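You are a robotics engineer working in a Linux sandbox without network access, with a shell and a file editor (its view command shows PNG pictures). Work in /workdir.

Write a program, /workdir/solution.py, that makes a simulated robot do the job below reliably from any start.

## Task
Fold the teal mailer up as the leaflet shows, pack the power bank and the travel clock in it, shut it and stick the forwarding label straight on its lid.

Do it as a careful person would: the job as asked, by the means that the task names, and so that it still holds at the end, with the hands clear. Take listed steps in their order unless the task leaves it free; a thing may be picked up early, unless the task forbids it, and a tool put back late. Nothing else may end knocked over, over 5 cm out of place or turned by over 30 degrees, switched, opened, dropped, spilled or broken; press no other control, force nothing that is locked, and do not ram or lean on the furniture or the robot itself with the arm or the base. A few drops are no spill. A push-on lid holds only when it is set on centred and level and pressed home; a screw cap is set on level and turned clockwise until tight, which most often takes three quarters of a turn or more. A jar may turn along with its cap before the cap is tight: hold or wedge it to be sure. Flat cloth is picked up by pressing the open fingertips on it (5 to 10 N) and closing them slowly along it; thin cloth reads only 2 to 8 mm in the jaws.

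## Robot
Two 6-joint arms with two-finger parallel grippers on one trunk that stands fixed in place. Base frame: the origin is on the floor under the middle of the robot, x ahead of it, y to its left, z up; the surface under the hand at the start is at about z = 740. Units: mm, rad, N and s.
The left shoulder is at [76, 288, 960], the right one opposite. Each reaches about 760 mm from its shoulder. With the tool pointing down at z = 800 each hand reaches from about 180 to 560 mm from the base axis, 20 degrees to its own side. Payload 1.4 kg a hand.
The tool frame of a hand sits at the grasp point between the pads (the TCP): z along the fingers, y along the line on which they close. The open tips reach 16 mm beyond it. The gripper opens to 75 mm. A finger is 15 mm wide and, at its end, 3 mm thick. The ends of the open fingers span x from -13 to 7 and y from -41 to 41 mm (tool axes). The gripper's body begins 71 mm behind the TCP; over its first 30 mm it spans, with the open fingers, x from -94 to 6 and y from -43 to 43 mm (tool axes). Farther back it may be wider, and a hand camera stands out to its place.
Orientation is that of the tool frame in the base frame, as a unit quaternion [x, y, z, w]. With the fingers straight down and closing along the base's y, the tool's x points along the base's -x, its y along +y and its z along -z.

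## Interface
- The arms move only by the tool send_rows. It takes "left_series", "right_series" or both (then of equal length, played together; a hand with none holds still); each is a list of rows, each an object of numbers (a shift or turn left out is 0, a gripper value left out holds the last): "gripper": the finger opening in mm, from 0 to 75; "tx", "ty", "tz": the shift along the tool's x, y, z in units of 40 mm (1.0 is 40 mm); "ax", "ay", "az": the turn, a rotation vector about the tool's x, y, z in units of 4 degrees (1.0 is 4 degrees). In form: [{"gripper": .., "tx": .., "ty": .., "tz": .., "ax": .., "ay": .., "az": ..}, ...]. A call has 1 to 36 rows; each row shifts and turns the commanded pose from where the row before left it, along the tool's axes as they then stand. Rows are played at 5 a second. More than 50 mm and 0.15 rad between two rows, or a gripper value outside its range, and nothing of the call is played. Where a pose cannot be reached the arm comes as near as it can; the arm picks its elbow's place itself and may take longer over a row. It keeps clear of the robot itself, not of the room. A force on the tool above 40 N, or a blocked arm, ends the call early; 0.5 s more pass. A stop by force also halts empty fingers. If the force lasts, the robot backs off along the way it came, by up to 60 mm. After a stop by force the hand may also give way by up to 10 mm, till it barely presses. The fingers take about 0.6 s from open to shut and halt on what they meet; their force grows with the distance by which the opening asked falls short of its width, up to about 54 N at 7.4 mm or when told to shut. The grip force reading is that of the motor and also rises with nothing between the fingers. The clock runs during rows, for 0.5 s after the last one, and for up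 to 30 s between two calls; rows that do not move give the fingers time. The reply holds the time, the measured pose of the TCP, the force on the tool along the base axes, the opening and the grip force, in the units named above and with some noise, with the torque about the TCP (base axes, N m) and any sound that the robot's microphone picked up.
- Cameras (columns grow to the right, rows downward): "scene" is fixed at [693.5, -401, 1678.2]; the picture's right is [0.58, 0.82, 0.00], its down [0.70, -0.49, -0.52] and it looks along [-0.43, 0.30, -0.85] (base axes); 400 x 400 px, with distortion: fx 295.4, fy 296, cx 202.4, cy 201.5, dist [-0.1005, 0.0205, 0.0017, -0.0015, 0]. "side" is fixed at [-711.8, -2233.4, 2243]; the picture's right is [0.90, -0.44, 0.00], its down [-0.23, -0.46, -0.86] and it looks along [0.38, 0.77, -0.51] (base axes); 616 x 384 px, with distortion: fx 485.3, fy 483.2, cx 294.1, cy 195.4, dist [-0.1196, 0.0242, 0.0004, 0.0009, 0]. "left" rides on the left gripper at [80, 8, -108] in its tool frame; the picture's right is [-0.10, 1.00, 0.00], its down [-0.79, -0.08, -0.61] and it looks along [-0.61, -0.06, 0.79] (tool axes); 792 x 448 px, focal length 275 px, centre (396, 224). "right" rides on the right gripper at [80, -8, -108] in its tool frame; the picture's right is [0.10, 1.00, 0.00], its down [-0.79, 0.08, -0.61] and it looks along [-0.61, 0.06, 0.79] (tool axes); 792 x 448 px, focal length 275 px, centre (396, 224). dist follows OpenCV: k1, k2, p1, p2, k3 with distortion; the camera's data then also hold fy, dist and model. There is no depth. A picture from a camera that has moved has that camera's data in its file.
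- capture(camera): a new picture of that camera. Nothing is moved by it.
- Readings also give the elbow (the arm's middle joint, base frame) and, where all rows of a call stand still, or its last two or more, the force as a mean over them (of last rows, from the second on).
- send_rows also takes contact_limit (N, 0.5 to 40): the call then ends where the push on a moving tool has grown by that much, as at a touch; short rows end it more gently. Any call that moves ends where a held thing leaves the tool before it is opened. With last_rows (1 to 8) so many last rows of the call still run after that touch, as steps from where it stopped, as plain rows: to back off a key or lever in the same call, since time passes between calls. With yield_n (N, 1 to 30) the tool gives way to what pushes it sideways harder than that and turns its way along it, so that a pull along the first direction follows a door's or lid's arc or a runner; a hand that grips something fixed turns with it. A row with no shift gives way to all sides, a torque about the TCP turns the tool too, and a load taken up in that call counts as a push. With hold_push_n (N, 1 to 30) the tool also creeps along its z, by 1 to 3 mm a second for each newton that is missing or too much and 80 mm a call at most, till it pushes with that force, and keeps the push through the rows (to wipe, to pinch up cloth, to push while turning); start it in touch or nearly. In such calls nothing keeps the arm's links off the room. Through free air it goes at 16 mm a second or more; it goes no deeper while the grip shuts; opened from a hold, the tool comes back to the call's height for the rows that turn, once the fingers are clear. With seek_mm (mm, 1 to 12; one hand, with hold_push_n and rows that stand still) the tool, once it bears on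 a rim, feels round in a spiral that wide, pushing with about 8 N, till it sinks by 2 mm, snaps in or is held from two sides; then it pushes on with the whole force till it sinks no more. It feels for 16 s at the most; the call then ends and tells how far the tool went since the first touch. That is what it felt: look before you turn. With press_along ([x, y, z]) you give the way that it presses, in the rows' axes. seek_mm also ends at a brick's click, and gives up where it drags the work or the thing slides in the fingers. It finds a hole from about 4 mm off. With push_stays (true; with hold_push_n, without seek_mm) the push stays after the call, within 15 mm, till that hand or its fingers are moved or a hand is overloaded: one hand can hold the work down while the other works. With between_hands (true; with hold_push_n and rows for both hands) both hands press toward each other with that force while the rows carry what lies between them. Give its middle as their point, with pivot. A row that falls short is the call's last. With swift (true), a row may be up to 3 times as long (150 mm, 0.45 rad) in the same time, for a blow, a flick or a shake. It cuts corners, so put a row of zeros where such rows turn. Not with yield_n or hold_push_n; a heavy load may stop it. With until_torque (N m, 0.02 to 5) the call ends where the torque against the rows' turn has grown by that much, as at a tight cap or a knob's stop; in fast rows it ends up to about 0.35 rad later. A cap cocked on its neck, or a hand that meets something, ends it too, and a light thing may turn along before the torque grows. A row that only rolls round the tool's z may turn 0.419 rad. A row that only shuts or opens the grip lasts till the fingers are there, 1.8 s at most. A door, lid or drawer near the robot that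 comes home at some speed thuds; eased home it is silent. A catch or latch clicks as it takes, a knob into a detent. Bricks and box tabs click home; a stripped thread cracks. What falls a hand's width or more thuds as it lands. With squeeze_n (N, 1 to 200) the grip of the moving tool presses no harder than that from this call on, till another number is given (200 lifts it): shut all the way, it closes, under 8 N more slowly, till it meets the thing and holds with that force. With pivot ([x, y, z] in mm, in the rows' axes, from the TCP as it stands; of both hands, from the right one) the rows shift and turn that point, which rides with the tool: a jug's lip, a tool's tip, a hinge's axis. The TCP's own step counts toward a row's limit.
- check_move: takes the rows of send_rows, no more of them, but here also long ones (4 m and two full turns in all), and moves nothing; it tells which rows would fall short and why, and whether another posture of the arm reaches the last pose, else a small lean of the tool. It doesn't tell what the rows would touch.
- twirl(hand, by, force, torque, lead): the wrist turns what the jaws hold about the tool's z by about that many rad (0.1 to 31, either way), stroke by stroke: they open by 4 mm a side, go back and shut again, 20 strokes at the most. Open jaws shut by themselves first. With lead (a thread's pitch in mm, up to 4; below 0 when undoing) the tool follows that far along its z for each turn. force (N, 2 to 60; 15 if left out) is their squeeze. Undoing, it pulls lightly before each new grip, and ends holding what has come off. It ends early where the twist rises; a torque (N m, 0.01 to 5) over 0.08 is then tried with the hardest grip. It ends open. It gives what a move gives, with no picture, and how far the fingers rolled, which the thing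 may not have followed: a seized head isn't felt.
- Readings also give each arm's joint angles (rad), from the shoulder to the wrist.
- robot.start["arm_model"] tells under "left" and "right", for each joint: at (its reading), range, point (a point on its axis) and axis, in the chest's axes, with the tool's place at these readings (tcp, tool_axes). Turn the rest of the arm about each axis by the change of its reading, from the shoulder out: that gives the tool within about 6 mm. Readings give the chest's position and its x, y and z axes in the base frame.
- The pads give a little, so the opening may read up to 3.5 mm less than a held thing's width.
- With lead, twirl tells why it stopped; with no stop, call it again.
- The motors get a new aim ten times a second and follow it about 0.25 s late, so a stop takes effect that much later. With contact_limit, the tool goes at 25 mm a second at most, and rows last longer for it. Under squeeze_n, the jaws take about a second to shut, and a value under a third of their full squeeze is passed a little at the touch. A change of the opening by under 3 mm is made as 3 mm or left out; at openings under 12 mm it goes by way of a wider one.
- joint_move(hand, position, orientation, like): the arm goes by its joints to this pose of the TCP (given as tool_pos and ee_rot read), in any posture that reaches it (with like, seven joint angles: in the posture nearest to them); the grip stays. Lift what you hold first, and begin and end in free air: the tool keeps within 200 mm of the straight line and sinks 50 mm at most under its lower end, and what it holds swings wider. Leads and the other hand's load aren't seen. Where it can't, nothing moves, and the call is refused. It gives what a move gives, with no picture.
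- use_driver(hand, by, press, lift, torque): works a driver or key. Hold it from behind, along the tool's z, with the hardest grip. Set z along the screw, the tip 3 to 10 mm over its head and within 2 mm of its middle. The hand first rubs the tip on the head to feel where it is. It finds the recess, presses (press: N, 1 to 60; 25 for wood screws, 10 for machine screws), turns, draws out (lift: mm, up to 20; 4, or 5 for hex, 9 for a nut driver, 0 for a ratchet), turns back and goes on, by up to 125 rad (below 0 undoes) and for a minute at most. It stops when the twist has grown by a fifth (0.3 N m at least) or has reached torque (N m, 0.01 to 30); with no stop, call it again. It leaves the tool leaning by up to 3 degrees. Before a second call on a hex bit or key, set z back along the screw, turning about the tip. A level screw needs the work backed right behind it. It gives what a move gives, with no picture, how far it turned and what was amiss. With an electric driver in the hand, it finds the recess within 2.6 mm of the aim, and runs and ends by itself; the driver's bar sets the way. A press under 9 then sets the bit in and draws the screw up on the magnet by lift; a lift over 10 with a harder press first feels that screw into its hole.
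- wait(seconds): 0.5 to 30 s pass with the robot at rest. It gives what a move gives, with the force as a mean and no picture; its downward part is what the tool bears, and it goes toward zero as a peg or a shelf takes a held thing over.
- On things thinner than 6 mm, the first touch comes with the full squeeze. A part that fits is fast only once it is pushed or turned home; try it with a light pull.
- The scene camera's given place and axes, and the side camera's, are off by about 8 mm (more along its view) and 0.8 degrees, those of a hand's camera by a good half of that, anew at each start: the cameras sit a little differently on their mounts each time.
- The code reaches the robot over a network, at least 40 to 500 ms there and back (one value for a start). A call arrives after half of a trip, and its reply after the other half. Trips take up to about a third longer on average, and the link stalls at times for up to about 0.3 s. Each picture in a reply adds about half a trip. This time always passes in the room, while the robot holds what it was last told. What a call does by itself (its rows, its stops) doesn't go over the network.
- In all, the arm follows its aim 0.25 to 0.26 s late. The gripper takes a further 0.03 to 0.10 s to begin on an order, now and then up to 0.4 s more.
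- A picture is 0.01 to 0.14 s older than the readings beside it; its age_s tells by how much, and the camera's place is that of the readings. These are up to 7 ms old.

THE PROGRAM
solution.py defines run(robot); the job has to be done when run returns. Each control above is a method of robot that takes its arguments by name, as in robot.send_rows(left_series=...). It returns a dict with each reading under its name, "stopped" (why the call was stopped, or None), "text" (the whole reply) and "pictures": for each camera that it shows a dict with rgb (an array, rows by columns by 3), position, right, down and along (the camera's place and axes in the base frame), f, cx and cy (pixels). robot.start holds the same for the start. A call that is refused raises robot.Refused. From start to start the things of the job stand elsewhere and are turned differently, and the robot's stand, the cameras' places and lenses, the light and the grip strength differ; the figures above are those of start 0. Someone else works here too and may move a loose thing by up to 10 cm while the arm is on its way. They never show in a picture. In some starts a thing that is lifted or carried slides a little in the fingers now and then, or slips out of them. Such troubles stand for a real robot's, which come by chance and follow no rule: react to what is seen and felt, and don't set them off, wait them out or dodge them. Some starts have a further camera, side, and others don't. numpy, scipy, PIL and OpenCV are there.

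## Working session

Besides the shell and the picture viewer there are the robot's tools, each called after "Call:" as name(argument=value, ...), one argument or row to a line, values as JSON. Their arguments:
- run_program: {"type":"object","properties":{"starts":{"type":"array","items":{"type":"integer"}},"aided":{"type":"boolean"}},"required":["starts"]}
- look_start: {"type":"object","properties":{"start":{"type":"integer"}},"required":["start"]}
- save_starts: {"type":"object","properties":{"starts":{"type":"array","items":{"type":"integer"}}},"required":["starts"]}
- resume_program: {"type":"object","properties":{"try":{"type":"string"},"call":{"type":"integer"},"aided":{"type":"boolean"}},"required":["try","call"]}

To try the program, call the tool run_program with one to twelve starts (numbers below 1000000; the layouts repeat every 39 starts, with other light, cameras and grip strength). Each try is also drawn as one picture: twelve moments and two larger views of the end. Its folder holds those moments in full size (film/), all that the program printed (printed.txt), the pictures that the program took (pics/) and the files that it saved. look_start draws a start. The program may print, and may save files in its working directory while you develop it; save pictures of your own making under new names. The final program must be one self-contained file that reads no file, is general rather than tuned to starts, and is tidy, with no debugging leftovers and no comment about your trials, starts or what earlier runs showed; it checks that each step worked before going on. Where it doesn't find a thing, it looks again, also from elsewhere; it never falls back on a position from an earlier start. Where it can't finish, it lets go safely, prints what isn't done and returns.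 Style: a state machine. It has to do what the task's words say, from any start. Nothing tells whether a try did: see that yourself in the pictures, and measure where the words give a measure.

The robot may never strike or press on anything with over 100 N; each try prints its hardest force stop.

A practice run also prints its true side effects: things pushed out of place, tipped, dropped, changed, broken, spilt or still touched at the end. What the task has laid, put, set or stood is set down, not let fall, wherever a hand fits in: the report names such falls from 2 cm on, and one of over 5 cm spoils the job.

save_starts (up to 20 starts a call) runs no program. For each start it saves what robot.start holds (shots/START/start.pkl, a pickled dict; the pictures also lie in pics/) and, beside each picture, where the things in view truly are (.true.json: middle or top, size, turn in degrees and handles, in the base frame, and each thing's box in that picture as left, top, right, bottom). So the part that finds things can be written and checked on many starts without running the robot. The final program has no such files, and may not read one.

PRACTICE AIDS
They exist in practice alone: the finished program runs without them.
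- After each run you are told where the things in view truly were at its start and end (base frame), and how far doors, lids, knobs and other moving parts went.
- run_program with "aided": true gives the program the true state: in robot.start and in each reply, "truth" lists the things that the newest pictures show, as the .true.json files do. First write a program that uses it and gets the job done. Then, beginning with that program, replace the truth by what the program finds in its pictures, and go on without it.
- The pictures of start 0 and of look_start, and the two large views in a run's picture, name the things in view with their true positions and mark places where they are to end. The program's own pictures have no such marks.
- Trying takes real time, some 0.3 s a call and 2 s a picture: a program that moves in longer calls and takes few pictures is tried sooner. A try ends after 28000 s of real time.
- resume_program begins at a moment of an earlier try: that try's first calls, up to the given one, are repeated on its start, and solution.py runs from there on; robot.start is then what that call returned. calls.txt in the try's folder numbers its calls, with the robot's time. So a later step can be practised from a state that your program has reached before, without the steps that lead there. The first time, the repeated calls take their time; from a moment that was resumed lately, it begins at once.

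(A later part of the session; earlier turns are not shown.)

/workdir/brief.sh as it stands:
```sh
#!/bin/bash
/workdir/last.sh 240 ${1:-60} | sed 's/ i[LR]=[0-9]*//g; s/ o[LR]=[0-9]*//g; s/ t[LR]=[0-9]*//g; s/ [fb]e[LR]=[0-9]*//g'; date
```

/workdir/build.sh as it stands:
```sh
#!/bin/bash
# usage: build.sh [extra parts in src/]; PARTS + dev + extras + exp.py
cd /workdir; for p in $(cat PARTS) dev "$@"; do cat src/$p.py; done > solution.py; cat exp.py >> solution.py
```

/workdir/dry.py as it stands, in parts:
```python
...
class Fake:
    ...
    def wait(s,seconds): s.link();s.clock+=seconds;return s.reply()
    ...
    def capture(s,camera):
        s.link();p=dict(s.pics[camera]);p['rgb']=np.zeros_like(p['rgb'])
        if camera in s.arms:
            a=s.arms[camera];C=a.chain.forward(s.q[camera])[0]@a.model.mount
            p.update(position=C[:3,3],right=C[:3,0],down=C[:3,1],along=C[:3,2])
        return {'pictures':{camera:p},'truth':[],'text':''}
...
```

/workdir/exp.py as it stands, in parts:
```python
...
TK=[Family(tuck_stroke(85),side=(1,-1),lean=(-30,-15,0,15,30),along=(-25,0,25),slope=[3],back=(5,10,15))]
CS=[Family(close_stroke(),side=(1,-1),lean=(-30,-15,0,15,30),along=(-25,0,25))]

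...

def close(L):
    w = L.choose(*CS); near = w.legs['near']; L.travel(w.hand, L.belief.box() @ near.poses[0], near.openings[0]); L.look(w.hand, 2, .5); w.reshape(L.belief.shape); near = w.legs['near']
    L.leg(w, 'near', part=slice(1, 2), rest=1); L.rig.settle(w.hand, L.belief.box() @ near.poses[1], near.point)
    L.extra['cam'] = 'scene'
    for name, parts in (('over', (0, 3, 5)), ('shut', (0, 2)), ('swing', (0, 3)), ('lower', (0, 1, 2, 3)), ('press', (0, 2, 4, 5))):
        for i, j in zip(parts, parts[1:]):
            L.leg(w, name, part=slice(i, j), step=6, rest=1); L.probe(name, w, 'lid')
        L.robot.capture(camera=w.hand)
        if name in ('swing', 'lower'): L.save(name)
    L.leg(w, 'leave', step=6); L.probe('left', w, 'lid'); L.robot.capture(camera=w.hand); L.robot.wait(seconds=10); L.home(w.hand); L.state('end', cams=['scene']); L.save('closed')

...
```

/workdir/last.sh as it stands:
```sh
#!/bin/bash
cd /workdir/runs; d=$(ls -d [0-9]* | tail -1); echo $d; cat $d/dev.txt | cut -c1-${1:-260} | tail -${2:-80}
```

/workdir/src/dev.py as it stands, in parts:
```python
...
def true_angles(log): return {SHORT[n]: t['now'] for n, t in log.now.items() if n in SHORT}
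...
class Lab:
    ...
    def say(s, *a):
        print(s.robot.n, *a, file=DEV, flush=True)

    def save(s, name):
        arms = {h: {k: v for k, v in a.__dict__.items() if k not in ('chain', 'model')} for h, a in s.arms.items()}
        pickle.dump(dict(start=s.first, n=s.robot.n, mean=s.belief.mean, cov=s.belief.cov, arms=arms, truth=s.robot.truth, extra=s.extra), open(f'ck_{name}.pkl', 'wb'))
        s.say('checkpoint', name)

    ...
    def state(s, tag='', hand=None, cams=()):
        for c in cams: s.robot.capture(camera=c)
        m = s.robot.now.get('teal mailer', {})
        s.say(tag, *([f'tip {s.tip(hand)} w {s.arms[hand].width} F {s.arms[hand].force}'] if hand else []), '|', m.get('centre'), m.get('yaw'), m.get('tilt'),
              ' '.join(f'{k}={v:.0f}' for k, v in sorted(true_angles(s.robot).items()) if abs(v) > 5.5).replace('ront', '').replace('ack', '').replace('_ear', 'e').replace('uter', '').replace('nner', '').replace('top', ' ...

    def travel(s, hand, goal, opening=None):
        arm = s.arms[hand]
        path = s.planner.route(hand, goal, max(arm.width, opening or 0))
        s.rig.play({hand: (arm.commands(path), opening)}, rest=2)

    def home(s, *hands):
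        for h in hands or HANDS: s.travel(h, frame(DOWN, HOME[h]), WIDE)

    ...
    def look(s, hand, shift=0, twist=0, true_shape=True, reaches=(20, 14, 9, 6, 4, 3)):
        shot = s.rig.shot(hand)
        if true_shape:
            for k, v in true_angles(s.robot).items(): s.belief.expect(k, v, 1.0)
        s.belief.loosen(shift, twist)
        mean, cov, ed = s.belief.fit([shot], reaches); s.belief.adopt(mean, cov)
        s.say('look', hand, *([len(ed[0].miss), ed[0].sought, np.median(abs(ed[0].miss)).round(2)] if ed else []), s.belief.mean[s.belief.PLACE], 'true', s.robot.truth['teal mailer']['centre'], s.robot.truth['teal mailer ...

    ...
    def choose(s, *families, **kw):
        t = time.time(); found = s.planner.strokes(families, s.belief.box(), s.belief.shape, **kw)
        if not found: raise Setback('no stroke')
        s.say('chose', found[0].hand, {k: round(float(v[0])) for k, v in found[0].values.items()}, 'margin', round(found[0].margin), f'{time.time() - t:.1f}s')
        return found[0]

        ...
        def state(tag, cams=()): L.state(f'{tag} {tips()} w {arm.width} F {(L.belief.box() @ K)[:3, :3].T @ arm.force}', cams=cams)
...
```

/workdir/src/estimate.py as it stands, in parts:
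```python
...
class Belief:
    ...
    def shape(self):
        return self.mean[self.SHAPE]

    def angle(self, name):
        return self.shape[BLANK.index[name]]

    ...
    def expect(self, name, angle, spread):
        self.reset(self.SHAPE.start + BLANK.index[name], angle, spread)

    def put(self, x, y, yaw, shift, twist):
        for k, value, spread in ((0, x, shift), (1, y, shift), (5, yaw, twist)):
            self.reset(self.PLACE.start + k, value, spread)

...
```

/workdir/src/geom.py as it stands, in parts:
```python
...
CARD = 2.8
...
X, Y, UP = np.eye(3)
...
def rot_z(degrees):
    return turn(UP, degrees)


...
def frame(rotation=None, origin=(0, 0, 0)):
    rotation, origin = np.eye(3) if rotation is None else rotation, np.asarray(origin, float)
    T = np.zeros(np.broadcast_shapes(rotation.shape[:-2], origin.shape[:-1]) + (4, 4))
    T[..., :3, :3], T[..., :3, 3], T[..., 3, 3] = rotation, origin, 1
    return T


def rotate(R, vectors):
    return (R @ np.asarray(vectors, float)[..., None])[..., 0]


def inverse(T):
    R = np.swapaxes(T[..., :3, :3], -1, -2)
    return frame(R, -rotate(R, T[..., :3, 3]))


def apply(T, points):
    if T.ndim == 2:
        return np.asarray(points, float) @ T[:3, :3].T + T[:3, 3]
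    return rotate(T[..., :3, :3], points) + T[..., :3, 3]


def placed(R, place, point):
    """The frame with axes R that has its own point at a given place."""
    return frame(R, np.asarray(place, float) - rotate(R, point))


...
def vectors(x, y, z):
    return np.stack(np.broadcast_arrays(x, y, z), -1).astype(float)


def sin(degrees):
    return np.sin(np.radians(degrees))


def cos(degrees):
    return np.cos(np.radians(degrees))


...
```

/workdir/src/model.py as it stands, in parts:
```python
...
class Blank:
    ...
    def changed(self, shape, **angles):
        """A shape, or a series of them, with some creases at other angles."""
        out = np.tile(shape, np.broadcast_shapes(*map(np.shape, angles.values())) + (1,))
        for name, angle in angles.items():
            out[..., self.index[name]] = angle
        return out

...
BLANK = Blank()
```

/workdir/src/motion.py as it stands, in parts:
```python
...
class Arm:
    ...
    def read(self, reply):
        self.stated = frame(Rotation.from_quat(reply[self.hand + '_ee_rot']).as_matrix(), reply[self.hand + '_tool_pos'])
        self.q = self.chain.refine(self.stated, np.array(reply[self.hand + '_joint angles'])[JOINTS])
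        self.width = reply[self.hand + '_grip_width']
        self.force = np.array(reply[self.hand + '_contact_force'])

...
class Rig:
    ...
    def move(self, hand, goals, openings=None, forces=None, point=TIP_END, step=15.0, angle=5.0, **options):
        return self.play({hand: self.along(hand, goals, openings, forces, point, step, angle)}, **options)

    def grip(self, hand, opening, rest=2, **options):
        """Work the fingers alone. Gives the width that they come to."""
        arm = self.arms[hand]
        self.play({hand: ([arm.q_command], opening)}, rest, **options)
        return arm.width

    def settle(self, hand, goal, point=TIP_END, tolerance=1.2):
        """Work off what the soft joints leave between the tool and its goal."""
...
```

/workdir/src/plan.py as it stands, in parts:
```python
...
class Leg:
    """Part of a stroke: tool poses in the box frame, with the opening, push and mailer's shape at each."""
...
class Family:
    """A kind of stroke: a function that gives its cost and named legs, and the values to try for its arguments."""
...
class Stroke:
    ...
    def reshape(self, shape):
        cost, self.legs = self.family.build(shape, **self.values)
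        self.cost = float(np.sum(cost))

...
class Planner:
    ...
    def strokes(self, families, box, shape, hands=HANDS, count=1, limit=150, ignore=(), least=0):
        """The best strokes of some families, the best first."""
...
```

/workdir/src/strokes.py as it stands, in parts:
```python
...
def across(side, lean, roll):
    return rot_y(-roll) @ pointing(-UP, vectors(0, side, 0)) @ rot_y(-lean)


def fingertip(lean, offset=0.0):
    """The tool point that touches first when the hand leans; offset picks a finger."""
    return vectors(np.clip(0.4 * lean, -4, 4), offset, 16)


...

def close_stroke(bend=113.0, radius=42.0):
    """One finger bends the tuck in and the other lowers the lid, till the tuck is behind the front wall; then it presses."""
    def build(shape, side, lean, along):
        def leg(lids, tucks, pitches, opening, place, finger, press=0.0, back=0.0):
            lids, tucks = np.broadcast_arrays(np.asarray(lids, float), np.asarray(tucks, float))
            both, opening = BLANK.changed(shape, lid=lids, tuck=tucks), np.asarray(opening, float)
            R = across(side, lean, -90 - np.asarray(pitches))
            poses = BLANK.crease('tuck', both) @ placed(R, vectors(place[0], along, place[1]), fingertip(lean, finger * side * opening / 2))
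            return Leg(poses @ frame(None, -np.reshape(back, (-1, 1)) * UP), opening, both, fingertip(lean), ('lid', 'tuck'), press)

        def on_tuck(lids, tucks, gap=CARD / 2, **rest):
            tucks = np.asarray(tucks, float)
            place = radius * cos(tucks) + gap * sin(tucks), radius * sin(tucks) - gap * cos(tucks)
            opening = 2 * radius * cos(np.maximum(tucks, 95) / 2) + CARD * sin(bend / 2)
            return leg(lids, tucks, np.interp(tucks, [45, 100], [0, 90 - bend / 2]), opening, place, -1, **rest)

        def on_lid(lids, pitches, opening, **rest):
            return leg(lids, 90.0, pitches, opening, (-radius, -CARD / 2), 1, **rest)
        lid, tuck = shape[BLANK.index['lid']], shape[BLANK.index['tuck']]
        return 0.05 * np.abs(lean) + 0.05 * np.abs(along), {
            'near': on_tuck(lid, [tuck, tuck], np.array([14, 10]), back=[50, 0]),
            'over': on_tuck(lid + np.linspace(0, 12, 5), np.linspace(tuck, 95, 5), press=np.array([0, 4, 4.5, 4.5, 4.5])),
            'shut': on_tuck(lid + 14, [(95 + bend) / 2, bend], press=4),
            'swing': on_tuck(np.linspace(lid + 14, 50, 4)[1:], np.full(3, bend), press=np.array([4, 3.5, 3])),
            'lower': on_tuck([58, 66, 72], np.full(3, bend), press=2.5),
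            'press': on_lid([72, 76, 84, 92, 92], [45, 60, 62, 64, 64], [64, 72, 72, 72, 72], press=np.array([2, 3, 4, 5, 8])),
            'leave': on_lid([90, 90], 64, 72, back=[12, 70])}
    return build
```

View /workdir/runs/080_start34/film.png

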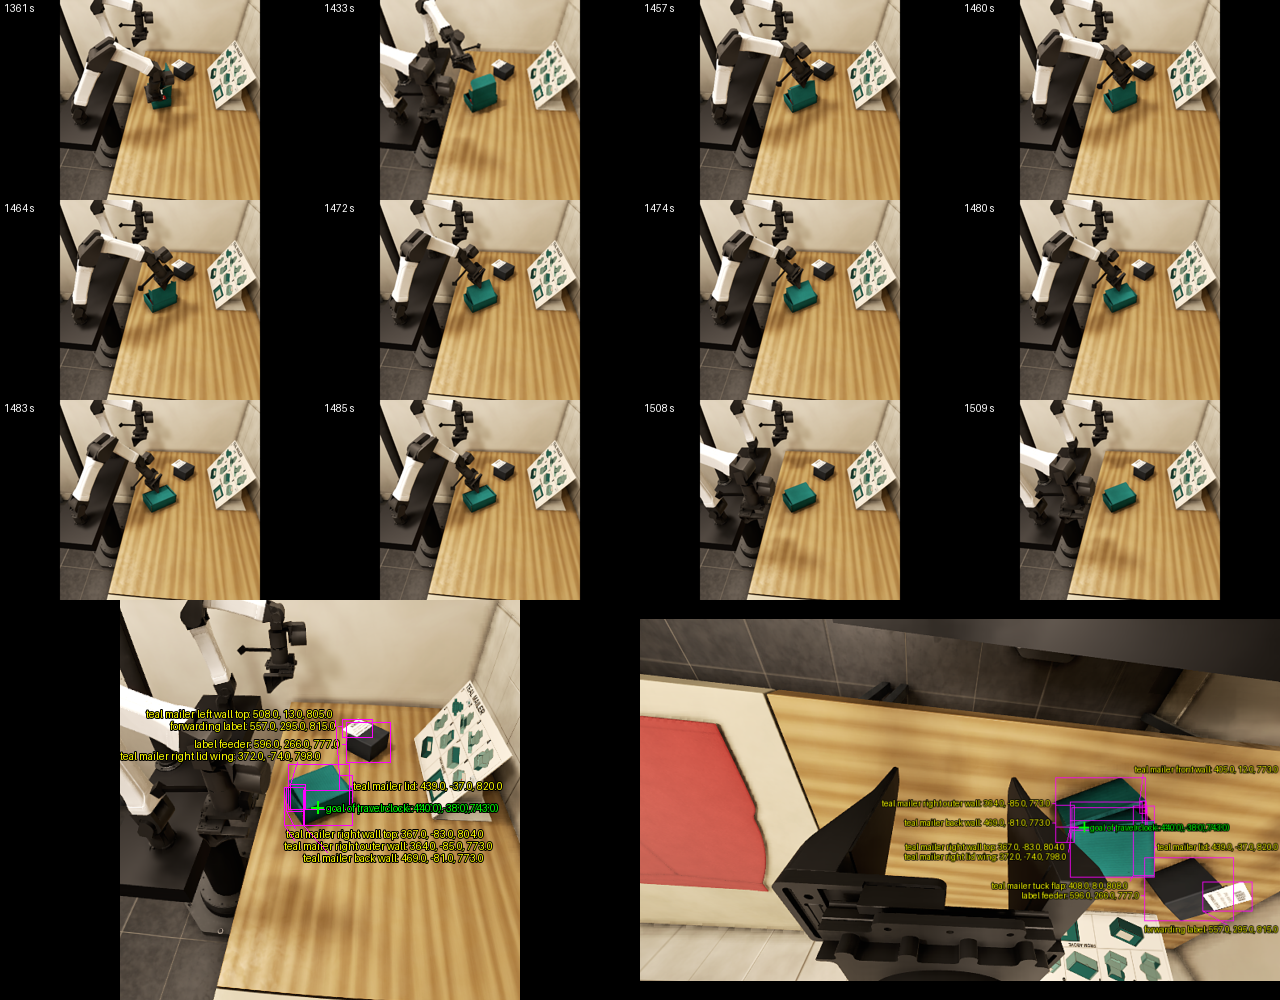

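```bash
cd /workdir; python3 - <<'EOF'
import re
s=open('src/strokes.py').read()
i=s.index('def close_stroke(')
s=s[:i]+'''def close_stroke(bend=111.0, radius=43.0):
    """One finger bends the tuck in and the other lowers the lid, till the tuck is behind the front wall; then it presses."""
    def build(shape, side, lean, along):
        def leg(lids, tucks, pitches, opening, place, finger, inward=0.0, down=0.0, back=0.0):
            lids, tucks = np.broadcast_arrays(np.asarray(lids, float), np.asarray(tucks, float))
            both, opening = BLANK.changed(shape, lid=lids, tuck=tucks), np.asarray(opening, float)
            R, crease = across(side, lean, -90 - np.asarray(pitches)), BLANK.crease('tuck', both)
            poses = crease @ placed(R, vectors(place[0], along, place[1]), fingertip(lean, finger * side * opening / 2))
            way = rotate(crease[..., :3, :3], vectors(-np.asarray(inward), 0, down))
            return Leg(poses @ frame(None, -np.reshape(back, (-1, 1)) * UP), opening, both, fingertip(lean), ('lid', 'tuck'), 1.0, way)

        def on_tuck(lids, tucks, gap=CARD / 2, **rest):
            tucks = np.asarray(tucks, float)
            place = radius * cos(tucks) + gap * sin(tucks), radius * sin(tucks) - gap * cos(tucks)
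            opening = 2 * radius * cos(np.maximum(tucks, 92) / 2) + CARD * sin(bend / 2)
            return leg(lids, tucks, np.interp(tucks, [45, 100], [0, 90 - bend / 2]), opening, place, -1, **rest)

        def on_lid(lids, pitches, opening, **rest):
            return leg(lids, 90.0, pitches, opening, (-radius, -CARD / 2), 1, **rest)
        lid, tuck = shape[BLANK.index['lid']], shape[BLANK.index['tuck']]
        return 0.05 * np.abs(lean) + 0.05 * np.abs(along), {
            'near': on_tuck(lid, [tuck, tuck], np.array([14, 10]), back=[50, 0]),
            'over': on_tuck(lid + np.linspace(0, 12, 5), np.linspace(tuck, 96, 5), inward=[0, 1.5, 3.5, 5, 5], down=[0, 0.5, 0.5, 0, -0.5]),
            'shut': on_tuck(lid + 14, [(96 + bend) / 2, bend], inward=4.5),
            'swing': on_tuck(np.linspace(lid + 14, 50, 4)[1:], np.full(3, bend), inward=[4, 3.5, 3], down=1.2),
            'lower': on_tuck([58, 66, 71], np.full(3, bend), inward=3, down=1.2),
            'press': on_lid([71, 76, 84, 92, 92], [45, 60, 62, 64, 64], [64, 72, 72, 72, 72], down=[2.5, 3, 4, 5, 8]),
            'leave': on_lid([90, 90], 64, 72, back=[12, 70])}
    return build
'''
open('src/strokes.py','w').write(s)
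s=open('exp.py').read()
i=s.index('def close(L):')
s=s[:i]+'''def vee(L, w, tag):
    L.robot.capture(camera='scene'); a = true_angles(L.robot); m = L.robot.truth['teal mailer']; arm = L.arms[w.hand]
    for k in ('lid', 'tuck'):
        if k in a: L.belief.expect(k, a[k], 1)
    off = L.extra['off']; L.belief.put(m['centre'][0] + off[0], m['centre'][1] + off[1], m['yaw'] + off[2], 2, 1)
    K = L.belief.box() @ BLANK.crease('tuck', L.belief.shape); side, lean = w.values['side'][0], w.values['lean'][0]
    A, B = (apply(inverse(K) @ arm.tool, fingertip(lean, s * side * arm.width / 2)) for s in (1, -1))
    L.say(tag, 'lid', a.get('lid'), 'tuck', a.get('tuck'), 'A', A, 'B r %.0f a %.0f' % (np.hypot(B[0], B[2]), np.degrees(np.arctan2(B[2], B[0]))), 'w', arm.width, 'F', K[:3, :3].T @ arm.force, m['centre'], m['yaw'], m['tilt'])
    return L.belief.angle('lid'), L.belief.angle('tuck')

def close(L):
    w = L.choose(*CS); h = w.hand; arm = L.arms[h]
    near = w.legs['near']; L.travel(w.hand, L.belief.box() @ near.poses[0], near.openings[0]); L.look(w.hand, 2, .5); w.reshape(L.belief.shape); near = w.legs['near']
    m = L.robot.truth['teal mailer']; L.extra['off'] = L.belief.mean[L.belief.PLACE][[0, 1, 5]] - [*m['centre'][:2], m['yaw']]
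    L.leg(w, 'near', part=slice(1, 2), rest=1); L.rig.settle(w.hand, L.belief.box() @ near.poses[1], near.point)
    offset = np.zeros(3); tight = 0
    def go(name, i, radial=True, times=3):
        nonlocal offset
        leg = w.legs[name]
        for _ in range(times):
            box = L.belief.box(); pose = box @ leg.poses[i]
            L.rig.move(h, frame(None, offset) @ pose, leg.openings[i] - tight, box[:3, :3] @ leg.forces[i], leg.point, step=7, rest=1)
            error = apply(pose, leg.point) - apply(arm.tool, leg.point)
            if not radial:
                u = (box @ BLANK.crease('tuck', leg.shape[i]))[:3, 0]; error -= u * (u @ error)
            offset = offset + 0.8 * error; offset *= min(1, 22 / np.linalg.norm(offset))
            if np.linalg.norm(error) < 3: break
        return vee(L, w, f'{name}{i} e {box[:3, :3].T @ error} o {box[:3, :3].T @ offset}')
    for i in (1, 2, 3, 4): go('over', i, times=2)
    go('shut', 0); lid, tuck = go('shut', 1); L.robot.capture(camera=h)
    def tighten(tuck):
        nonlocal tight
        for _ in range(3):
            if tuck >= 108: break
            tight += 3.1; L.rig.grip(h, arm.opening - 3.1); lid, tuck = vee(L, w, 'tighter')
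    tighten(tuck); L.save('vee')
    for i in range(3): lid, tuck = go('swing', i, False, 2); tighten(tuck)
    L.robot.capture(camera=h); L.save('swing')
    for i in range(3): go('lower', i, False, 2)
    L.robot.capture(camera=h); L.save('lower'); tight = 0
    for i in range(5): go('press', i, False, 1)
    L.leg(w, 'leave', step=6); vee(L, w, 'left'); L.robot.capture(camera=w.hand); L.robot.wait(seconds=20); L.home(w.hand); L.state('end', cams=['scene']); L.save('closed')

def trial(robot):
    L = Lab(robot, '/workdir/runs/081_start34/ck_tuck.pkl')
    close(L)
'''
open('exp.py','w').write(s)
EOF
./build.sh; python3 dry.py 34
```

```text
732 chose left {'side': 1, 'lean': 30, 'along': 0} margin 13 0.0s
dry done, clock 92
```

Call:
resume_program(
  try="081_start34",
  call=732,
  aided=true,
)

```text
start 34: the program ran to its end; ended at 1544 s after 56 calls; force stops 0; side effects: none; picture: runs/082_start34/film.png
truly, at the start (base frame, mm): teal mailer middle [417.0, -26.0, 741.0], turned -120.0 degrees; power bank middle [588.0, -297.0, 748.0], turned -177.0 degrees; teal mailer inside top [420.0, -28.0, 743.0], turned -120.0 degrees; travel clock middle [507.0, -442.0, 749.0], turned -10.0 degrees; forwarding label middle [557.0, 295.0, 815.0], turned -127.0 degrees; teal mailer right inner wall middle [323.0, -190.0, 741.0], turned to 0.0 degrees (shut 90.0, open 0.0); teal mailer right wall top middle [340.0, -161.0, 741.0], turned to -0.0 degrees (shut 90.0, open 0.0); teal mailer right outer wall middle [357.0, -130.0, 741.0], turned to -0.0 degrees (shut 90.0, open 0.0); teal mailer right front ear middle [287.0, -78.0, 741.0], turned to -0.0 degrees (shut 90.0, open 0.0); teal mailer front wall middle [341.0, 17.0, 741.0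], turned to 0.0 degrees (shut 90.0, open 0.0); teal mailer right back ear middle [437.0, -165.0, 741.0], turned to -0.0 degrees (shut 90.0, open 0.0); teal mailer left front ear middle [396.0, 112.0, 741.0], turned to -0.0 degrees (shut 90.0, open 0.0); teal mailer left outer wall middle [477.0, 78.0, 741.0], turned to -0.0 degrees (shut 90.0, open 0.0); teal mailer back wall middle [493.0, -70.0, 741.0], turned to -0.0 degrees (shut 90.0, open 0.0); teal mailer right lid wing middle [519.0, -200.0, 741.0], turned to 0.0 degrees (shut 90.0, open 0.0); teal mailer left wall top middle [494.0, 108.0, 741.0], turned to -0.0 degrees (shut 90.0, open 0.0)
truly, at the end (base frame, mm): teal mailer middle [397.0, -44.0, 741.0], turned -45.0 degrees; power bank middle [374.0, -14.0, 751.0], turned 135.0 degrees; teal mailer inside top [400.0, -42.0, 743.0], turned -45.0 degrees; travel clock middle [424.0, -59.0, 752.0], turned 134.0 degrees; forwarding label middle [557.0, 295.0, 815.0], turned -127.0 degrees; teal mailer tuck flap middle [368.0, -73.0, 879.0], turned to 71.9 degrees (shut 90.0, open 0.0); teal mailer front wall middle [356.0, -84.0, 773.0], turned to 89.7 degrees (shut 90.0, open 0.0); teal mailer right front ear middle [434.0, -127.0, 772.0], turned to 89.5 degrees (shut 90.0, open 0.0); teal mailer right lid wing middle [452.0, -97.0, 833.0], turned to 91.8 degrees (shut 90.0, open 0.0); teal mailer right wall top middle [457.0, -105.0, 804.0], turned to 92.1 degrees (shut 90.0, open 0.0); teal mailer left lid wing middle [344.0, 12.0, 833.0], turned to 90.8 degrees (shut 90.0, open 0.0); teal mailer left wall top middle [337.0, 16.0, 805.0], turned to 84.2 degrees (shut 90.0, open 0.0); teal mailer lid middle [411.0, -30.0, 847.0], turned to 38.0 degrees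 (shut 90.0, open 0.0); teal mailer right outer wall middle [459.0, -107.0, 773.0], turned to 89.6 degrees (shut 90.0, open 0.0); teal mailer right inner wall middle [454.0, -102.0, 773.0], turned to 87.2 degrees (shut 90.0, open 0.0); teal mailer left outer wall middle [334.0, 18.0, 773.0], turned to 89.6 degrees (shut 90.0, open 0.0)
truly, parts that move: teal mailer right inner wall turns from 90 (shut) to 0 (open) degrees: 0 at the start, 0 to 87.2 on the way, 87.2 at the end; teal mailer right wall top turns from 90 (shut) to 0 (open) degrees: -0 at the start, -0 to 92.6 on the way, 92.1 at the end; teal mailer right outer wall turns from 90 (shut) to 0 (open) degrees: -0 at the start, -0 to 89.6 on the way, 89.6 at the end; teal mailer right front ear turns from 90 (shut) to 0 (open) degrees: -0 at the start, -0 to 89.5 on the way, 89.5 at the end; teal mailer front wall turns from 90 (shut) to 0 (open) degrees: 0 at the start, 0 to 91.2 on the way, 89.7 at the end; teal mailer right back ear turns from 90 (shut) to 0 (open) degrees: -0 at the start, -0 to -0 on the way, -0 at the end; teal mailer left front ear turns from 90 (shut) to 0 (open) degrees: -0 at the start, -0 to 89.5 on the way, 89.5 at the end; teal mailer left outer wall turns from 90 (shut) to 0 (open) degrees: -0 at the start, -0 to 89.6 on the way, 89.6 at the end
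```

```bash
cd /workdir; ./brief.sh
```

```text
082_start34
732 chose left {'side': 1, 'lean': 30, 'along': 0} margin 13 0.1s
734 look left 151 154 0.37 [410.6   1.7 741.4  -0.   -0.  -56.5] true [413.0, 1.0, 741.0] -56.0
741 over1 e [ 1.  -1.3  3.7] o [ 5.6 -0.9  8. ] lid 6.3 tuck 51.9 A [ 12.6   1.1 -33.1] B r 36 a 51 w 62.1 F [-1.1  7.5  2. ] [413.0, 1.0, 741.0] -56.0 0
744 over2 e [0.1 1.  0.8] o [ 5.8  0.1 11.6] lid 11.3 tuck 59.4 A [ -2.3   0.2 -27.4] B r 36 a 59 w 61.9 F [-0.7  0.8  0.6] [413.0, 1.0, 741.0] -56.0 0
747 over3 e [ 0.2 -0.9  0.7] o [ 6.2 -3.5 11.4] lid 13.2 tuck 77.3 A [-20.1   0.6 -20.4] B r 36 a 76 w 62.1 F [ 3.3 -3.  -4.1] [413.0, 1.0, 741.0] -56.0 0
750 over4 e [ 0.1  2.4 -0.9] o [ 6.5 -1.3  7.7] lid 17.8 tuck 89.1 A [-34.2   0.6 -12. ] B r 35 a 87 w 59.2 F [ 2.9 -3.5 -4.3] [413.0, 1.0, 741.0] -56.0 0
754 shut0 e [ 0.3 -0.6 -1.2] o [6.5 3.8 5. ] lid 18.4 tuck 98.6 A [-39.9   0.6  -8.7] B r 35 a 98 w 55.4 F [4.  5.1 2.7] [413.0, 1.0, 741.0] -56.0 0
756 shut1 e [-0.2  0.9  1.1] o [6.3 4.6 5.9] lid 19.9 tuck 109.6 A [-44.8   0.1  -5.9] B r 35 a 108 w 51.7 F [5.5 5.  1.7] [413.0, 1.0, 741.0] -56.0 0
757 checkpoint vee
759 swing0 e [0.5 1.7 0.9] o [6.7 5.9 6.6] lid 26.3 tuck 118.3 A [-49.1   0.6   1.1] B r 47 a 115 w 51.0 F [ 1.9 -3.5 -2.9] [413.0, 1.0, 741.0] -56.0 0
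761 swing1 e [ 0.9 -1.7 -1.4] o [7.5 4.6 5.5] lid 35.0 tuck 120.5 A [-49.3   1.    0.1] B r 49 a 117 w 51.0 F [ 2.3 -5.4 -1.9] [413.0, 1.0, 741.0] -56.0 0
764 swing2 e [ 0.5 -2.2 -2.7] o [8.4 1.1 1.2] lid 45.4 tuck 121.2 A [-48.6   0.6   0.2] B r 50 a 117 w 51.0 F [ 1.6 -0.7 -1. ] [413.0, 1.0, 741.0] -56.0 0
765 checkpoint swing
767 lower0 e [ 0.4 -0.4 -0.6] o [8.7 0.8 0.7] lid 54.6 tuck 120.8 A [-48.5   0.4   1.2] B r 51 a 116 w 51.4 F [ 4.4  1.9 -4.5] [413.0, 1.0, 741.0] -56.0 0
769 lower1 e [-1.6 -0.8 -1.8] o [ 7.4  0.1 -0.7] lid 62.9 tuck 120.7 A [-48.4   0.2   0.6] B r 50 a 116 w 51.4 F [ 3.6  0.8 -4.6] [416.0, 1.0, 741.0] -55.0 0
771 lower2 e [-1.1 -0.7 -2.2] o [ 6.5 -0.6 -2.5] lid 67.8 tuck 120.5 A [-48.2   0.5   0.6] B r 50 a 116 w 51.4 F [ 2.2  4.9 -3.7] [420.0, 2.0, 741.0] -54.0 0
772 checkpoint lower
774 press0 e [ -2.3  -3.8 -11.4] o [  4.7  -3.8 -11.6] lid 53.2 tuck 110.9 A [-49.5  -1.4   3.1] B r 67 a 113 w 63.0 F [ 0.9  1.9 -2.5] [420.0, 1.0, 741.0] -54.0 0
776 press1 e [ -9.5  -3.7 -15.3] o [ -2.6  -5.9 -21. ] lid 51.3 tuck 97.3 A [-52.7  -2.5   2. ] B r 71 a 108 w 71.8 F [ 8.2  5.4 -7.9] [425.0, -3.0, 742.0] -52.0 0
778 press2 e [ -8.   -1.8 -18.3] o [ -5.4  -4.2 -20.9] lid 54.8 tuck 98.0 A [-52.6  -2.6   4. ] B r 73 a 109 w 71.4 F [  8.5   6.5 -14.4] [427.0, -7.0, 741.0] -51.0 0
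780 press3 e [-21.9   1.2 -28.3] o [-10.3  -1.4 -19.4] lid 54.4 tuck 98.6 A [-49.2  -0.4   5.7] B r 75 a 109 w 69.8 F [  9.9   7.5 -17.3] [438.0, -22.0, 741.0] -47.0 0
782 press4 e [-14.5   1.2 -27.7] o [-10.3   0.1 -19.5] lid 53.7 tuck 93.9 A [-51.5   0.2   5.3] B r 77 a 110 w 71.7 F [ 11.8   8.2 -18.6] [444.0, -33.0, 741.0] -45.0 0
784 left lid 40.8 tuck 72.0 A [-36.5   7.3   0.2] B r 71 a 107 w 70.1 F [-0.6 -6.7  1.1] [397.0, -44.0, 741.0] -45.0 0
788 end | [397.0, -44.0, 741.0] -45.0 0 f=90 lid=38 tuck=72 wingL=91 wingR=92
788 checkpoint closed
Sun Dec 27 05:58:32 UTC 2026
```

```bash
cd /workdir; python3 - <<'EOF'
import re
s=open('src/strokes.py').read()
s=s.replace("def close_stroke(bend=111.0, radius=43.0):","def close_stroke(bend=111.0, radius=39.0, behind=50.0):")
s=s.replace("""            opening = 2 * radius * cos(np.maximum(tucks, 92) / 2) + CARD * sin(bend / 2)
            return leg(lids, tucks, np.interp(tucks, [45, 100], [0, 90 - bend / 2]), opening, place, -1, **rest)
""","""            opening = span + 0.45 * (bend - np.maximum(tucks, 92))
            return leg(lids, tucks, np.interp(tucks, [45, 100], [0, pitch]), opening, place, -1, **rest)
""")
s=s.replace("(-radius, -CARD / 2), 1, **rest)","(-behind, -CARD / 2), 1, **rest)")
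s=s.replace("""then it presses.\"\"\"
""","""then it presses.\"\"\"
    chord = radius * cos(bend) + CARD / 2 * sin(bend) + behind, radius * sin(bend) + CARD / 2 * (1 - cos(bend))
    span, pitch = np.hypot(*chord), np.degrees(np.arctan2(*chord))

""")
s=s.replace("""'lower': on_tuck([58, 66, 71], np.full(3, bend), inward=3, down=1.2),""","""'lower': on_tuck([56, 63, 69], np.full(3, bend), inward=3, down=1.2),""")
s=s.replace("""on_lid([71, 76, 84, 92, 92], [45, 60, 62, 64, 64], [64, 72, 72, 72, 72], down=[2.5, 3, 4, 5, 8]),""","""on_lid([71, 74, 82, 92, 92], [58, 72, 80, 80, 80], [span, span + 6, 72, 72, 72], inward=[1.5, 0, 0, 0, 0], down=[3, 3.5, 4, 5, 8]),""")
s=s.replace("on_lid([90, 90], 64, 72, back=[12, 70])","on_lid([90, 90], 80, 72, back=[12, 70])")
open('src/strokes.py','w').write(s)
s=open('exp.py').read()
s=s.replace("go('swing', i, False, 2); tighten(tuck)","go('swing', i, True, 3); tighten(tuck)").replace("go('lower', i, False, 2)","go('lower', i, True, 2)").replace("go('press', i, False, 1)","go('press', i, True, 2 if i < 3 else 1)")
s=s.replace("if tuck >= 108: break","if tuck >= 107: break").replace("    tighten(tuck); L.save('vee')","    L.save('vee')")
open('exp.py','w').write(s)
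EOF
./build.sh; python3 dry.py 34
```

```text
732 chose left {'side': 1, 'lean': 30, 'along': 0} margin 19 0.1s
dry done, clock 98
```

Call:
resume_program(
  try="081_start34",
  call=732,
  aided=true,
)

```text
start 34: the program ran to its end; ended at 1546 s after 62 calls; force stops 0; side effects: none; picture: runs/083_start34/film.png
truly, at the start (base frame, mm): teal mailer middle [417.0, -26.0, 741.0], turned -120.0 degrees; power bank middle [588.0, -297.0, 748.0], turned -177.0 degrees; teal mailer inside top [420.0, -28.0, 743.0], turned -120.0 degrees; travel clock middle [507.0, -442.0, 749.0], turned -10.0 degrees; forwarding label middle [557.0, 295.0, 815.0], turned -127.0 degrees; teal mailer right inner wall middle [323.0, -190.0, 741.0], turned to 0.0 degrees (shut 90.0, open 0.0); teal mailer right wall top middle [340.0, -161.0, 741.0], turned to -0.0 degrees (shut 90.0, open 0.0); teal mailer right outer wall middle [357.0, -130.0, 741.0], turned to -0.0 degrees (shut 90.0, open 0.0); teal mailer right front ear middle [287.0, -78.0, 741.0], turned to -0.0 degrees (shut 90.0, open 0.0); teal mailer front wall middle [341.0, 17.0, 741.0], turned to 0.0 degrees (shut 90.0, open 0.0); teal mailer right back ear middle [437.0, -165.0, 741.0], turned to -0.0 degrees (shut 90.0, open 0.0); teal mailer left front ear middle [396.0, 112.0, 741.0], turned to -0.0 degrees (shut 90.0, open 0.0); teal mailer left outer wall middle [477.0, 78.0, 741.0], turned to -0.0 degrees (shut 90.0, open 0.0); teal mailer back wall middle [493.0, -70.0, 741.0], turned to -0.0 degrees (shut 90.0, open 0.0); teal mailer right lid wing middle [519.0, -200.0, 741.0], turned to 0.0 degrees (shut 90.0, open 0.0); teal mailer left wall top middle [494.0, 108.0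, 741.0], turned to -0.0 degrees (shut 90.0, open 0.0)
truly, at the end (base frame, mm): power bank middle [414.0, 39.0, 751.0], turned 127.0 degrees; teal mailer inside top [438.0, 13.0, 743.0], turned -53.0 degrees; travel clock middle [456.0, -10.0, 752.0], turned 126.0 degrees; forwarding label middle [557.0, 295.0, 815.0], turned -127.0 degrees; teal mailer left wall top middle [383.0, 79.0, 805.0], turned to 84.0 degrees (shut 90.0, open 0.0); teal mailer left outer wall middle [381.0, 82.0, 773.0], turned to 89.6 degrees (shut 90.0, open 0.0); teal mailer left inner wall middle [386.0, 76.0, 774.0], turned to 95.3 degrees (shut 90.0, open 0.0); teal mailer left lid wing middle [390.0, 73.0, 779.0], turned to 90.9 degrees (shut 90.0, open 0.0); teal mailer front wall middle [389.0, -23.0, 773.0], turned to 89.5 degrees (shut 90.0, open 0.0); teal mailer tuck flap middle [392.0, -21.0, 772.0], turned to 88.1 degrees (shut 90.0, open 0.0); teal mailer right wall top middle [486.0, -57.0, 804.0], turned to 92.4 degrees (shut 90.0, open 0.0); teal mailer lid middle [435.0, 11.0, 802.0], turned to 91.5 degrees (shut 90.0, open 0.0); label feeder middle [596.0, 266.0, 777.0], turned -127.0 degrees; teal mailer right outer wall middle [488.0, -60.0, 773.0], turned to 89.6 degrees (shut 90.0, open 0.0); teal mailer right lid wing middle [481.0, -49.0, 779.0], turned to 91.9 degrees (shut 90.0, open 0.0); teal mailer right inner wall middle [483.0, -54.0, 773.0], turned to 87.0 degrees (shut 90.0, open 0.0)
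truly, parts that move: teal mailer right inner wall turns from 90 (shut) to 0 (open) degrees: 0 at the start, 0 to 87 on the way, 87 at the end; teal mailer right wall top turns from 90 (shut) to 0 (open) degrees: -0 at the start, -0 to 92.6 on the way, 92.4 at the end; teal mailer right outer wall turns from 90 (shut) to 0 (open) degrees: -0 at the start, -0 to 89.6 on the way, 89.6 at the end; teal mailer right front ear turns from 90 (shut) to 0 (open) degrees: -0 at the start, -0 to 89.5 on the way, 89.5 at the end; teal mailer front wall turns from 90 (shut) to 0 (open) degrees: 0 at the start, 0 to 90.7 on the way, 89.5 at the end; teal mailer right back ear turns from 90 (shut) to 0 (open) degrees: -0 at the start, -0 to 89.5 on the way, 89.5 at the end; teal mailer left front ear turns from 90 (shut) to 0 (open) degrees: -0 at the start, -0 to 89.5 on the way, 89.5 at the end; teal mailer left outer wall turns from 90 (shut) to 0 (open) degrees: -0 at the start, -0 to 89.6 on the way, 89.6 at the end
```

```bash
cd /workdir; ./brief.sh
```

```text
083_start34
732 chose left {'side': 1, 'lean': 30, 'along': 0} margin 19 0.0s
734 look left 149 152 0.34 [411.2   1.1 741.4  -0.    0.  -56.6] true [413.0, 1.0, 741.0] -56.0
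741 over1 e [ 1.6 -0.7  3.9] o [ 4.7 -0.6  5.7] lid 6.6 tuck 52.6 A [  7.7   1.7 -35.7] B r 32 a 51 w 62.1 F [-0.2  7.8  3. ] [413.0, 1.0, 741.0] -56.0 0
744 over2 e [ 0.8 -0.3 -1.5] o [6.6 0.9 8.7] lid 10.6 tuck 56.2 A [ -6.    1.1 -29.7] B r 33 a 56 w 62.1 F [-0.6  2.3  2.1] [413.0, 1.0, 741.0] -56.0 0
747 over3 e [ 0.6 -2.4  0.7] o [ 7.7 -3.6 10.4] lid 11.7 tuck 79.9 A [-26.8   1.1 -19.8] B r 33 a 79 w 62.1 F [ 1.7  0.2 -1.6] [413.0, 1.0, 741.0] -56.0 0
749 over4 e [ 0.9  1.3 -0.8] o [ 8.4 -2.5  9.7] lid 16.2 tuck 89.6 A [-41.4   1.6  -8.9] B r 33 a 89 w 59.4 F [4.5 7.8 4.6] [413.0, 1.0, 741.0] -56.0 0
753 shut0 e [0.3 2.7 2.6] o [8.4 5.5 7.1] lid 19.8 tuck 100.0 A [-49.8   0.9  -3.6] B r 33 a 101 w 56.6 F [4.5 4.6 4.2] [413.0, 1.0, 741.0] -56.0 0
755 shut1 e [ 0.4  1.5 -2.4] o [8.7 6.7 5.2] lid 18.3 tuck 103.4 A [-47.9   1.6  -3. ] B r 33 a 102 w 53.9 F [3.5 0.8 1.1] [414.0, 1.0, 741.0] -56.0 0
756 checkpoint vee
759 swing0 e [-1.8  0.1  2. ] o [ 7.7  8.9 10.1] lid 30.1 tuck 108.1 A [-51.5  -0.4  -1.1] B r 35 a 107 w 53.9 F [1.3 1.8 0.7] [417.0, 1.0, 741.0] -55.0 0
761 swing1 e [ 0.3 -2.4 -1.7] o [8.1 6.9 8.7] lid 37.0 tuck 111.7 A [-50.9   0.2  -2.4] B r 38 a 110 w 53.8 F [ 1.3 -4.4 -4. ] [417.0, 1.0, 741.0] -55.0 0
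765 swing2 e [-1.5 -1.8  0.4] o [ 5.3 -2.1  8.4] lid 50.2 tuck 110.0 A [-47.6  -0.2   0.7] B r 40 a 104 w 53.9 F [ 0.1 -5.5 -2.2] [422.0, 3.0, 741.0] -55.0 0
766 checkpoint swing
768 lower0 e [ 0.   1.3 -0.9] o [ 5.3 -1.1  7.6] lid 55.2 tuck 109.8 A [-48.8   0.1  -0.5] B r 40 a 106 w 53.8 F [ 1.  -4.9 -2. ] [422.0, 3.0, 741.0] -55.0 0
771 lower1 e [-1.1 -2.8 -4. ] o [ 3.5 -5.3  0.9] lid 60.4 tuck 106.1 A [-44.3  -0.7  -0.1] B r 41 a 102 w 53.8 F [ 1.8 -3.  -2. ] [428.0, 7.0, 741.0] -54.0 0
774 lower2 e [-1.1 -1.9 -0.2] o [ 1.3 -9.2 -1.4] lid 69.0 tuck 105.0 A [-43.7   0.1   0.2] B r 40 a 101 w 53.4 F [ 2.3 -1.1 -4.2] [435.0, 11.0, 741.0] -53.0 0
775 checkpoint lower
778 press0 e [1.7 4.5 4.6] o [ 2.6 -1.3  6.7] lid 75.9 tuck 100.8 A [-46.8   1.6  -1. ] B r 23 a 89 w 53.1 F [0.9 1.  0.7] [435.0, 11.0, 741.0] -53.0 0
781 press1 e [ 2.6  8.8 -0.4] o [7.7 9.  8.3] lid 76.0 tuck 100.7 A [-41.3   2.   -1.2] B r 21 a 42 w 59.0 F [1.2 5.4 0.2] [435.0, 11.0, 741.0] -53.0 0
784 press2 e [ 0.5 -1.4  2. ] o [10.2  8.6 13.6] lid 87.0 tuck 92.6 A [-52.    0.2  -4.1] B r 20 a 3 w 72.2 F [0.3 1.9 2. ] [435.0, 11.0, 741.0] -53.0 0
786 press3 e [ 4.2 -4.  -2.9] o [13.6  5.3 11.3] lid 89.9 tuck 89.7 A [-54.2   4.   -1.3] B r 21 a 37 w 72.0 F [-0.9  1.  -3.6] [435.0, 11.0, 741.0] -53.0 0
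788 press4 e [ 4.7 -4.6  1.9] o [17.3  1.6 12.8] lid 91.5 tuck 88.1 A [-54.4   4.5   0.6] B r 22 a 43 w 72.0 F [  2.5   8.8 -10.7] [435.0, 11.0, 741.0] -53.0 0
790 left lid 91.5 tuck 88.1 A [-41.8  32.9 -61.4] B r 58 a -60 w 72.2 F [-1.  -4.1  0.3] [435.0, 11.0, 741.0] -53.0 0
794 end | [435.0, 11.0, 741.0] -53.0 0 f=90 lid=92 tuck=88 wingL=91 wingR=92
794 checkpoint closed
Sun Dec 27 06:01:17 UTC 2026
```

```bash
cd /workdir; python3 - <<'EOF'
s=open('exp.py').read()
s=s.replace("CS=[Family(close_stroke(),","CS=[Family(close_stroke(126),")
s=s.replace("""    off = L.extra['off']; L.belief.put(m['centre'][0] + off[0], m['centre'][1] + off[1], m['yaw'] + off[2], 2, 1)
    K = L.belief.box() @""","""    off = L.extra['off']
    K = frame(rot_z(m['yaw'] + off[2]), (m['centre'][0] + off[0], m['centre'][1] + off[1], 741.4)) @""")
s=s.replace("; tighten(tuck)\n","\n").replace("L.save('vee')","pass").replace("; L.save('swing')","").replace("; L.save('lower')","")
open('exp.py','w').write(s)
EOF
./build.sh; python3 dry.py 34
```

```text
732 chose left {'side': 1, 'lean': 30, 'along': 0} margin 22 0.1s
dry done, clock 91
```

Call:
resume_program(
  try="081_start34",
  call=732,
  aided=true,
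)

```text
start 34: the program ran to its end; ended at 1547 s after 62 calls; force stops 0; side effects: none; picture: runs/084_start34/film.png
truly, at the start (base frame, mm): teal mailer middle [417.0, -26.0, 741.0], turned -120.0 degrees; power bank middle [588.0, -297.0, 748.0], turned -177.0 degrees; teal mailer inside top [420.0, -28.0, 743.0], turned -120.0 degrees; travel clock middle [507.0, -442.0, 749.0], turned -10.0 degrees; forwarding label middle [557.0, 295.0, 815.0], turned -127.0 degrees; teal mailer right inner wall middle [323.0, -190.0, 741.0], turned to 0.0 degrees (shut 90.0, open 0.0); teal mailer right wall top middle [340.0, -161.0, 741.0], turned to -0.0 degrees (shut 90.0, open 0.0); teal mailer right outer wall middle [357.0, -130.0, 741.0], turned to -0.0 degrees (shut 90.0, open 0.0); teal mailer right front ear middle [287.0, -78.0, 741.0], turned to -0.0 degrees (shut 90.0, open 0.0); teal mailer front wall middle [341.0, 17.0, 741.0], turned to 0.0 degrees (shut 90.0, open 0.0); teal mailer right back ear middle [437.0, -165.0, 741.0], turned to -0.0 degrees (shut 90.0, open 0.0); teal mailer left front ear middle [396.0, 112.0, 741.0], turned to -0.0 degrees (shut 90.0, open 0.0); teal mailer left outer wall middle [477.0, 78.0, 741.0], turned to -0.0 degrees (shut 90.0, open 0.0); teal mailer back wall middle [493.0, -70.0, 741.0], turned to -0.0 degrees (shut 90.0, open 0.0); teal mailer right lid wing middle [519.0, -200.0, 741.0], turned to 0.0 degrees (shut 90.0, open 0.0); teal mailer left wall top middle [494.0, 108.0, 741.0], turned to -0.0 degrees (shut 90.0, open 0.0)
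truly, at the end (base frame, mm): teal mailer middle [407.0, -4.0, 741.0], turned -55.0 degrees; power bank middle [390.0, 26.0, 751.0], turned 125.0 degrees; travel clock middle [430.0, -25.0, 752.0], turned 124.0 degrees; forwarding label middle [557.0, 295.0, 815.0], turned -127.0 degrees; teal mailer left wall top middle [358.0, 66.0, 805.0], turned to 84.0 degrees (shut 90.0, open 0.0); teal mailer left outer wall middle [356.0, 69.0, 773.0], turned to 89.6 degrees (shut 90.0, open 0.0); teal mailer left lid wing middle [363.0, 59.0, 782.0], turned to 90.9 degrees (shut 90.0, open 0.0); teal mailer left inner wall middle [360.0, 63.0, 774.0], turned to 95.3 degrees (shut 90.0, open 0.0); teal mailer tuck flap middle [363.0, -35.0, 779.0], turned to 91.7 degrees (shut 90.0, open 0.0); teal mailer front wall middle [361.0, -36.0, 773.0], turned to 89.3 degrees (shut 90.0, open 0.0); teal mailer right wall top middle [456.0, -73.0, 804.0], turned to 92.4 degrees (shut 90.0, open 0.0); teal mailer right lid wing middle [451.0, -66.0, 782.0], turned to 91.9 degrees (shut 90.0, open 0.0); teal mailer right outer wall middle [458.0, -76.0, 773.0], turned to 89.6 degrees (shut 90.0, open 0.0); teal mailer lid middle [408.0, -3.0, 806.0], turned to 87.9 degrees (shut 90.0, open 0.0); label feeder middle [596.0, 266.0, 777.0], turned -127.0 degrees; teal mailer back wall middle [453.0, 29.0, 773.0], turned to 90.9 degrees (shut 90.0, open 0.0)
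truly, parts that move: teal mailer right inner wall turns from 90 (shut) to 0 (open) degrees: 0 at the start, 0 to 86.9 on the way, 86.9 at the end; teal mailer right wall top turns from 90 (shut) to 0 (open) degrees: -0 at the start, -0 to 92.6 on the way, 92.4 at the end; teal mailer right outer wall turns from 90 (shut) to 0 (open) degrees: -0 at the start, -0 to 89.6 on the way, 89.6 at the end; teal mailer right front ear turns from 90 (shut) to 0 (open) degrees: -0 at the start, -0 to 89.5 on the way, 89.5 at the end; teal mailer front wall turns from 90 (shut) to 0 (open) degrees: 0 at the start, 0 to 90.7 on the way, 89.3 at the end; teal mailer right back ear turns from 90 (shut) to 0 (open) degrees: -0 at the start, -0 to 89.5 on the way, 89.5 at the end; teal mailer left front ear turns from 90 (shut) to 0 (open) degrees: -0 at the start, -0 to 89.5 on the way, 89.5 at the end; teal mailer left outer wall turns from 90 (shut) to 0 (open) degrees: -0 at the start, -0 to 89.6 on the way, 89.6 at the end
```

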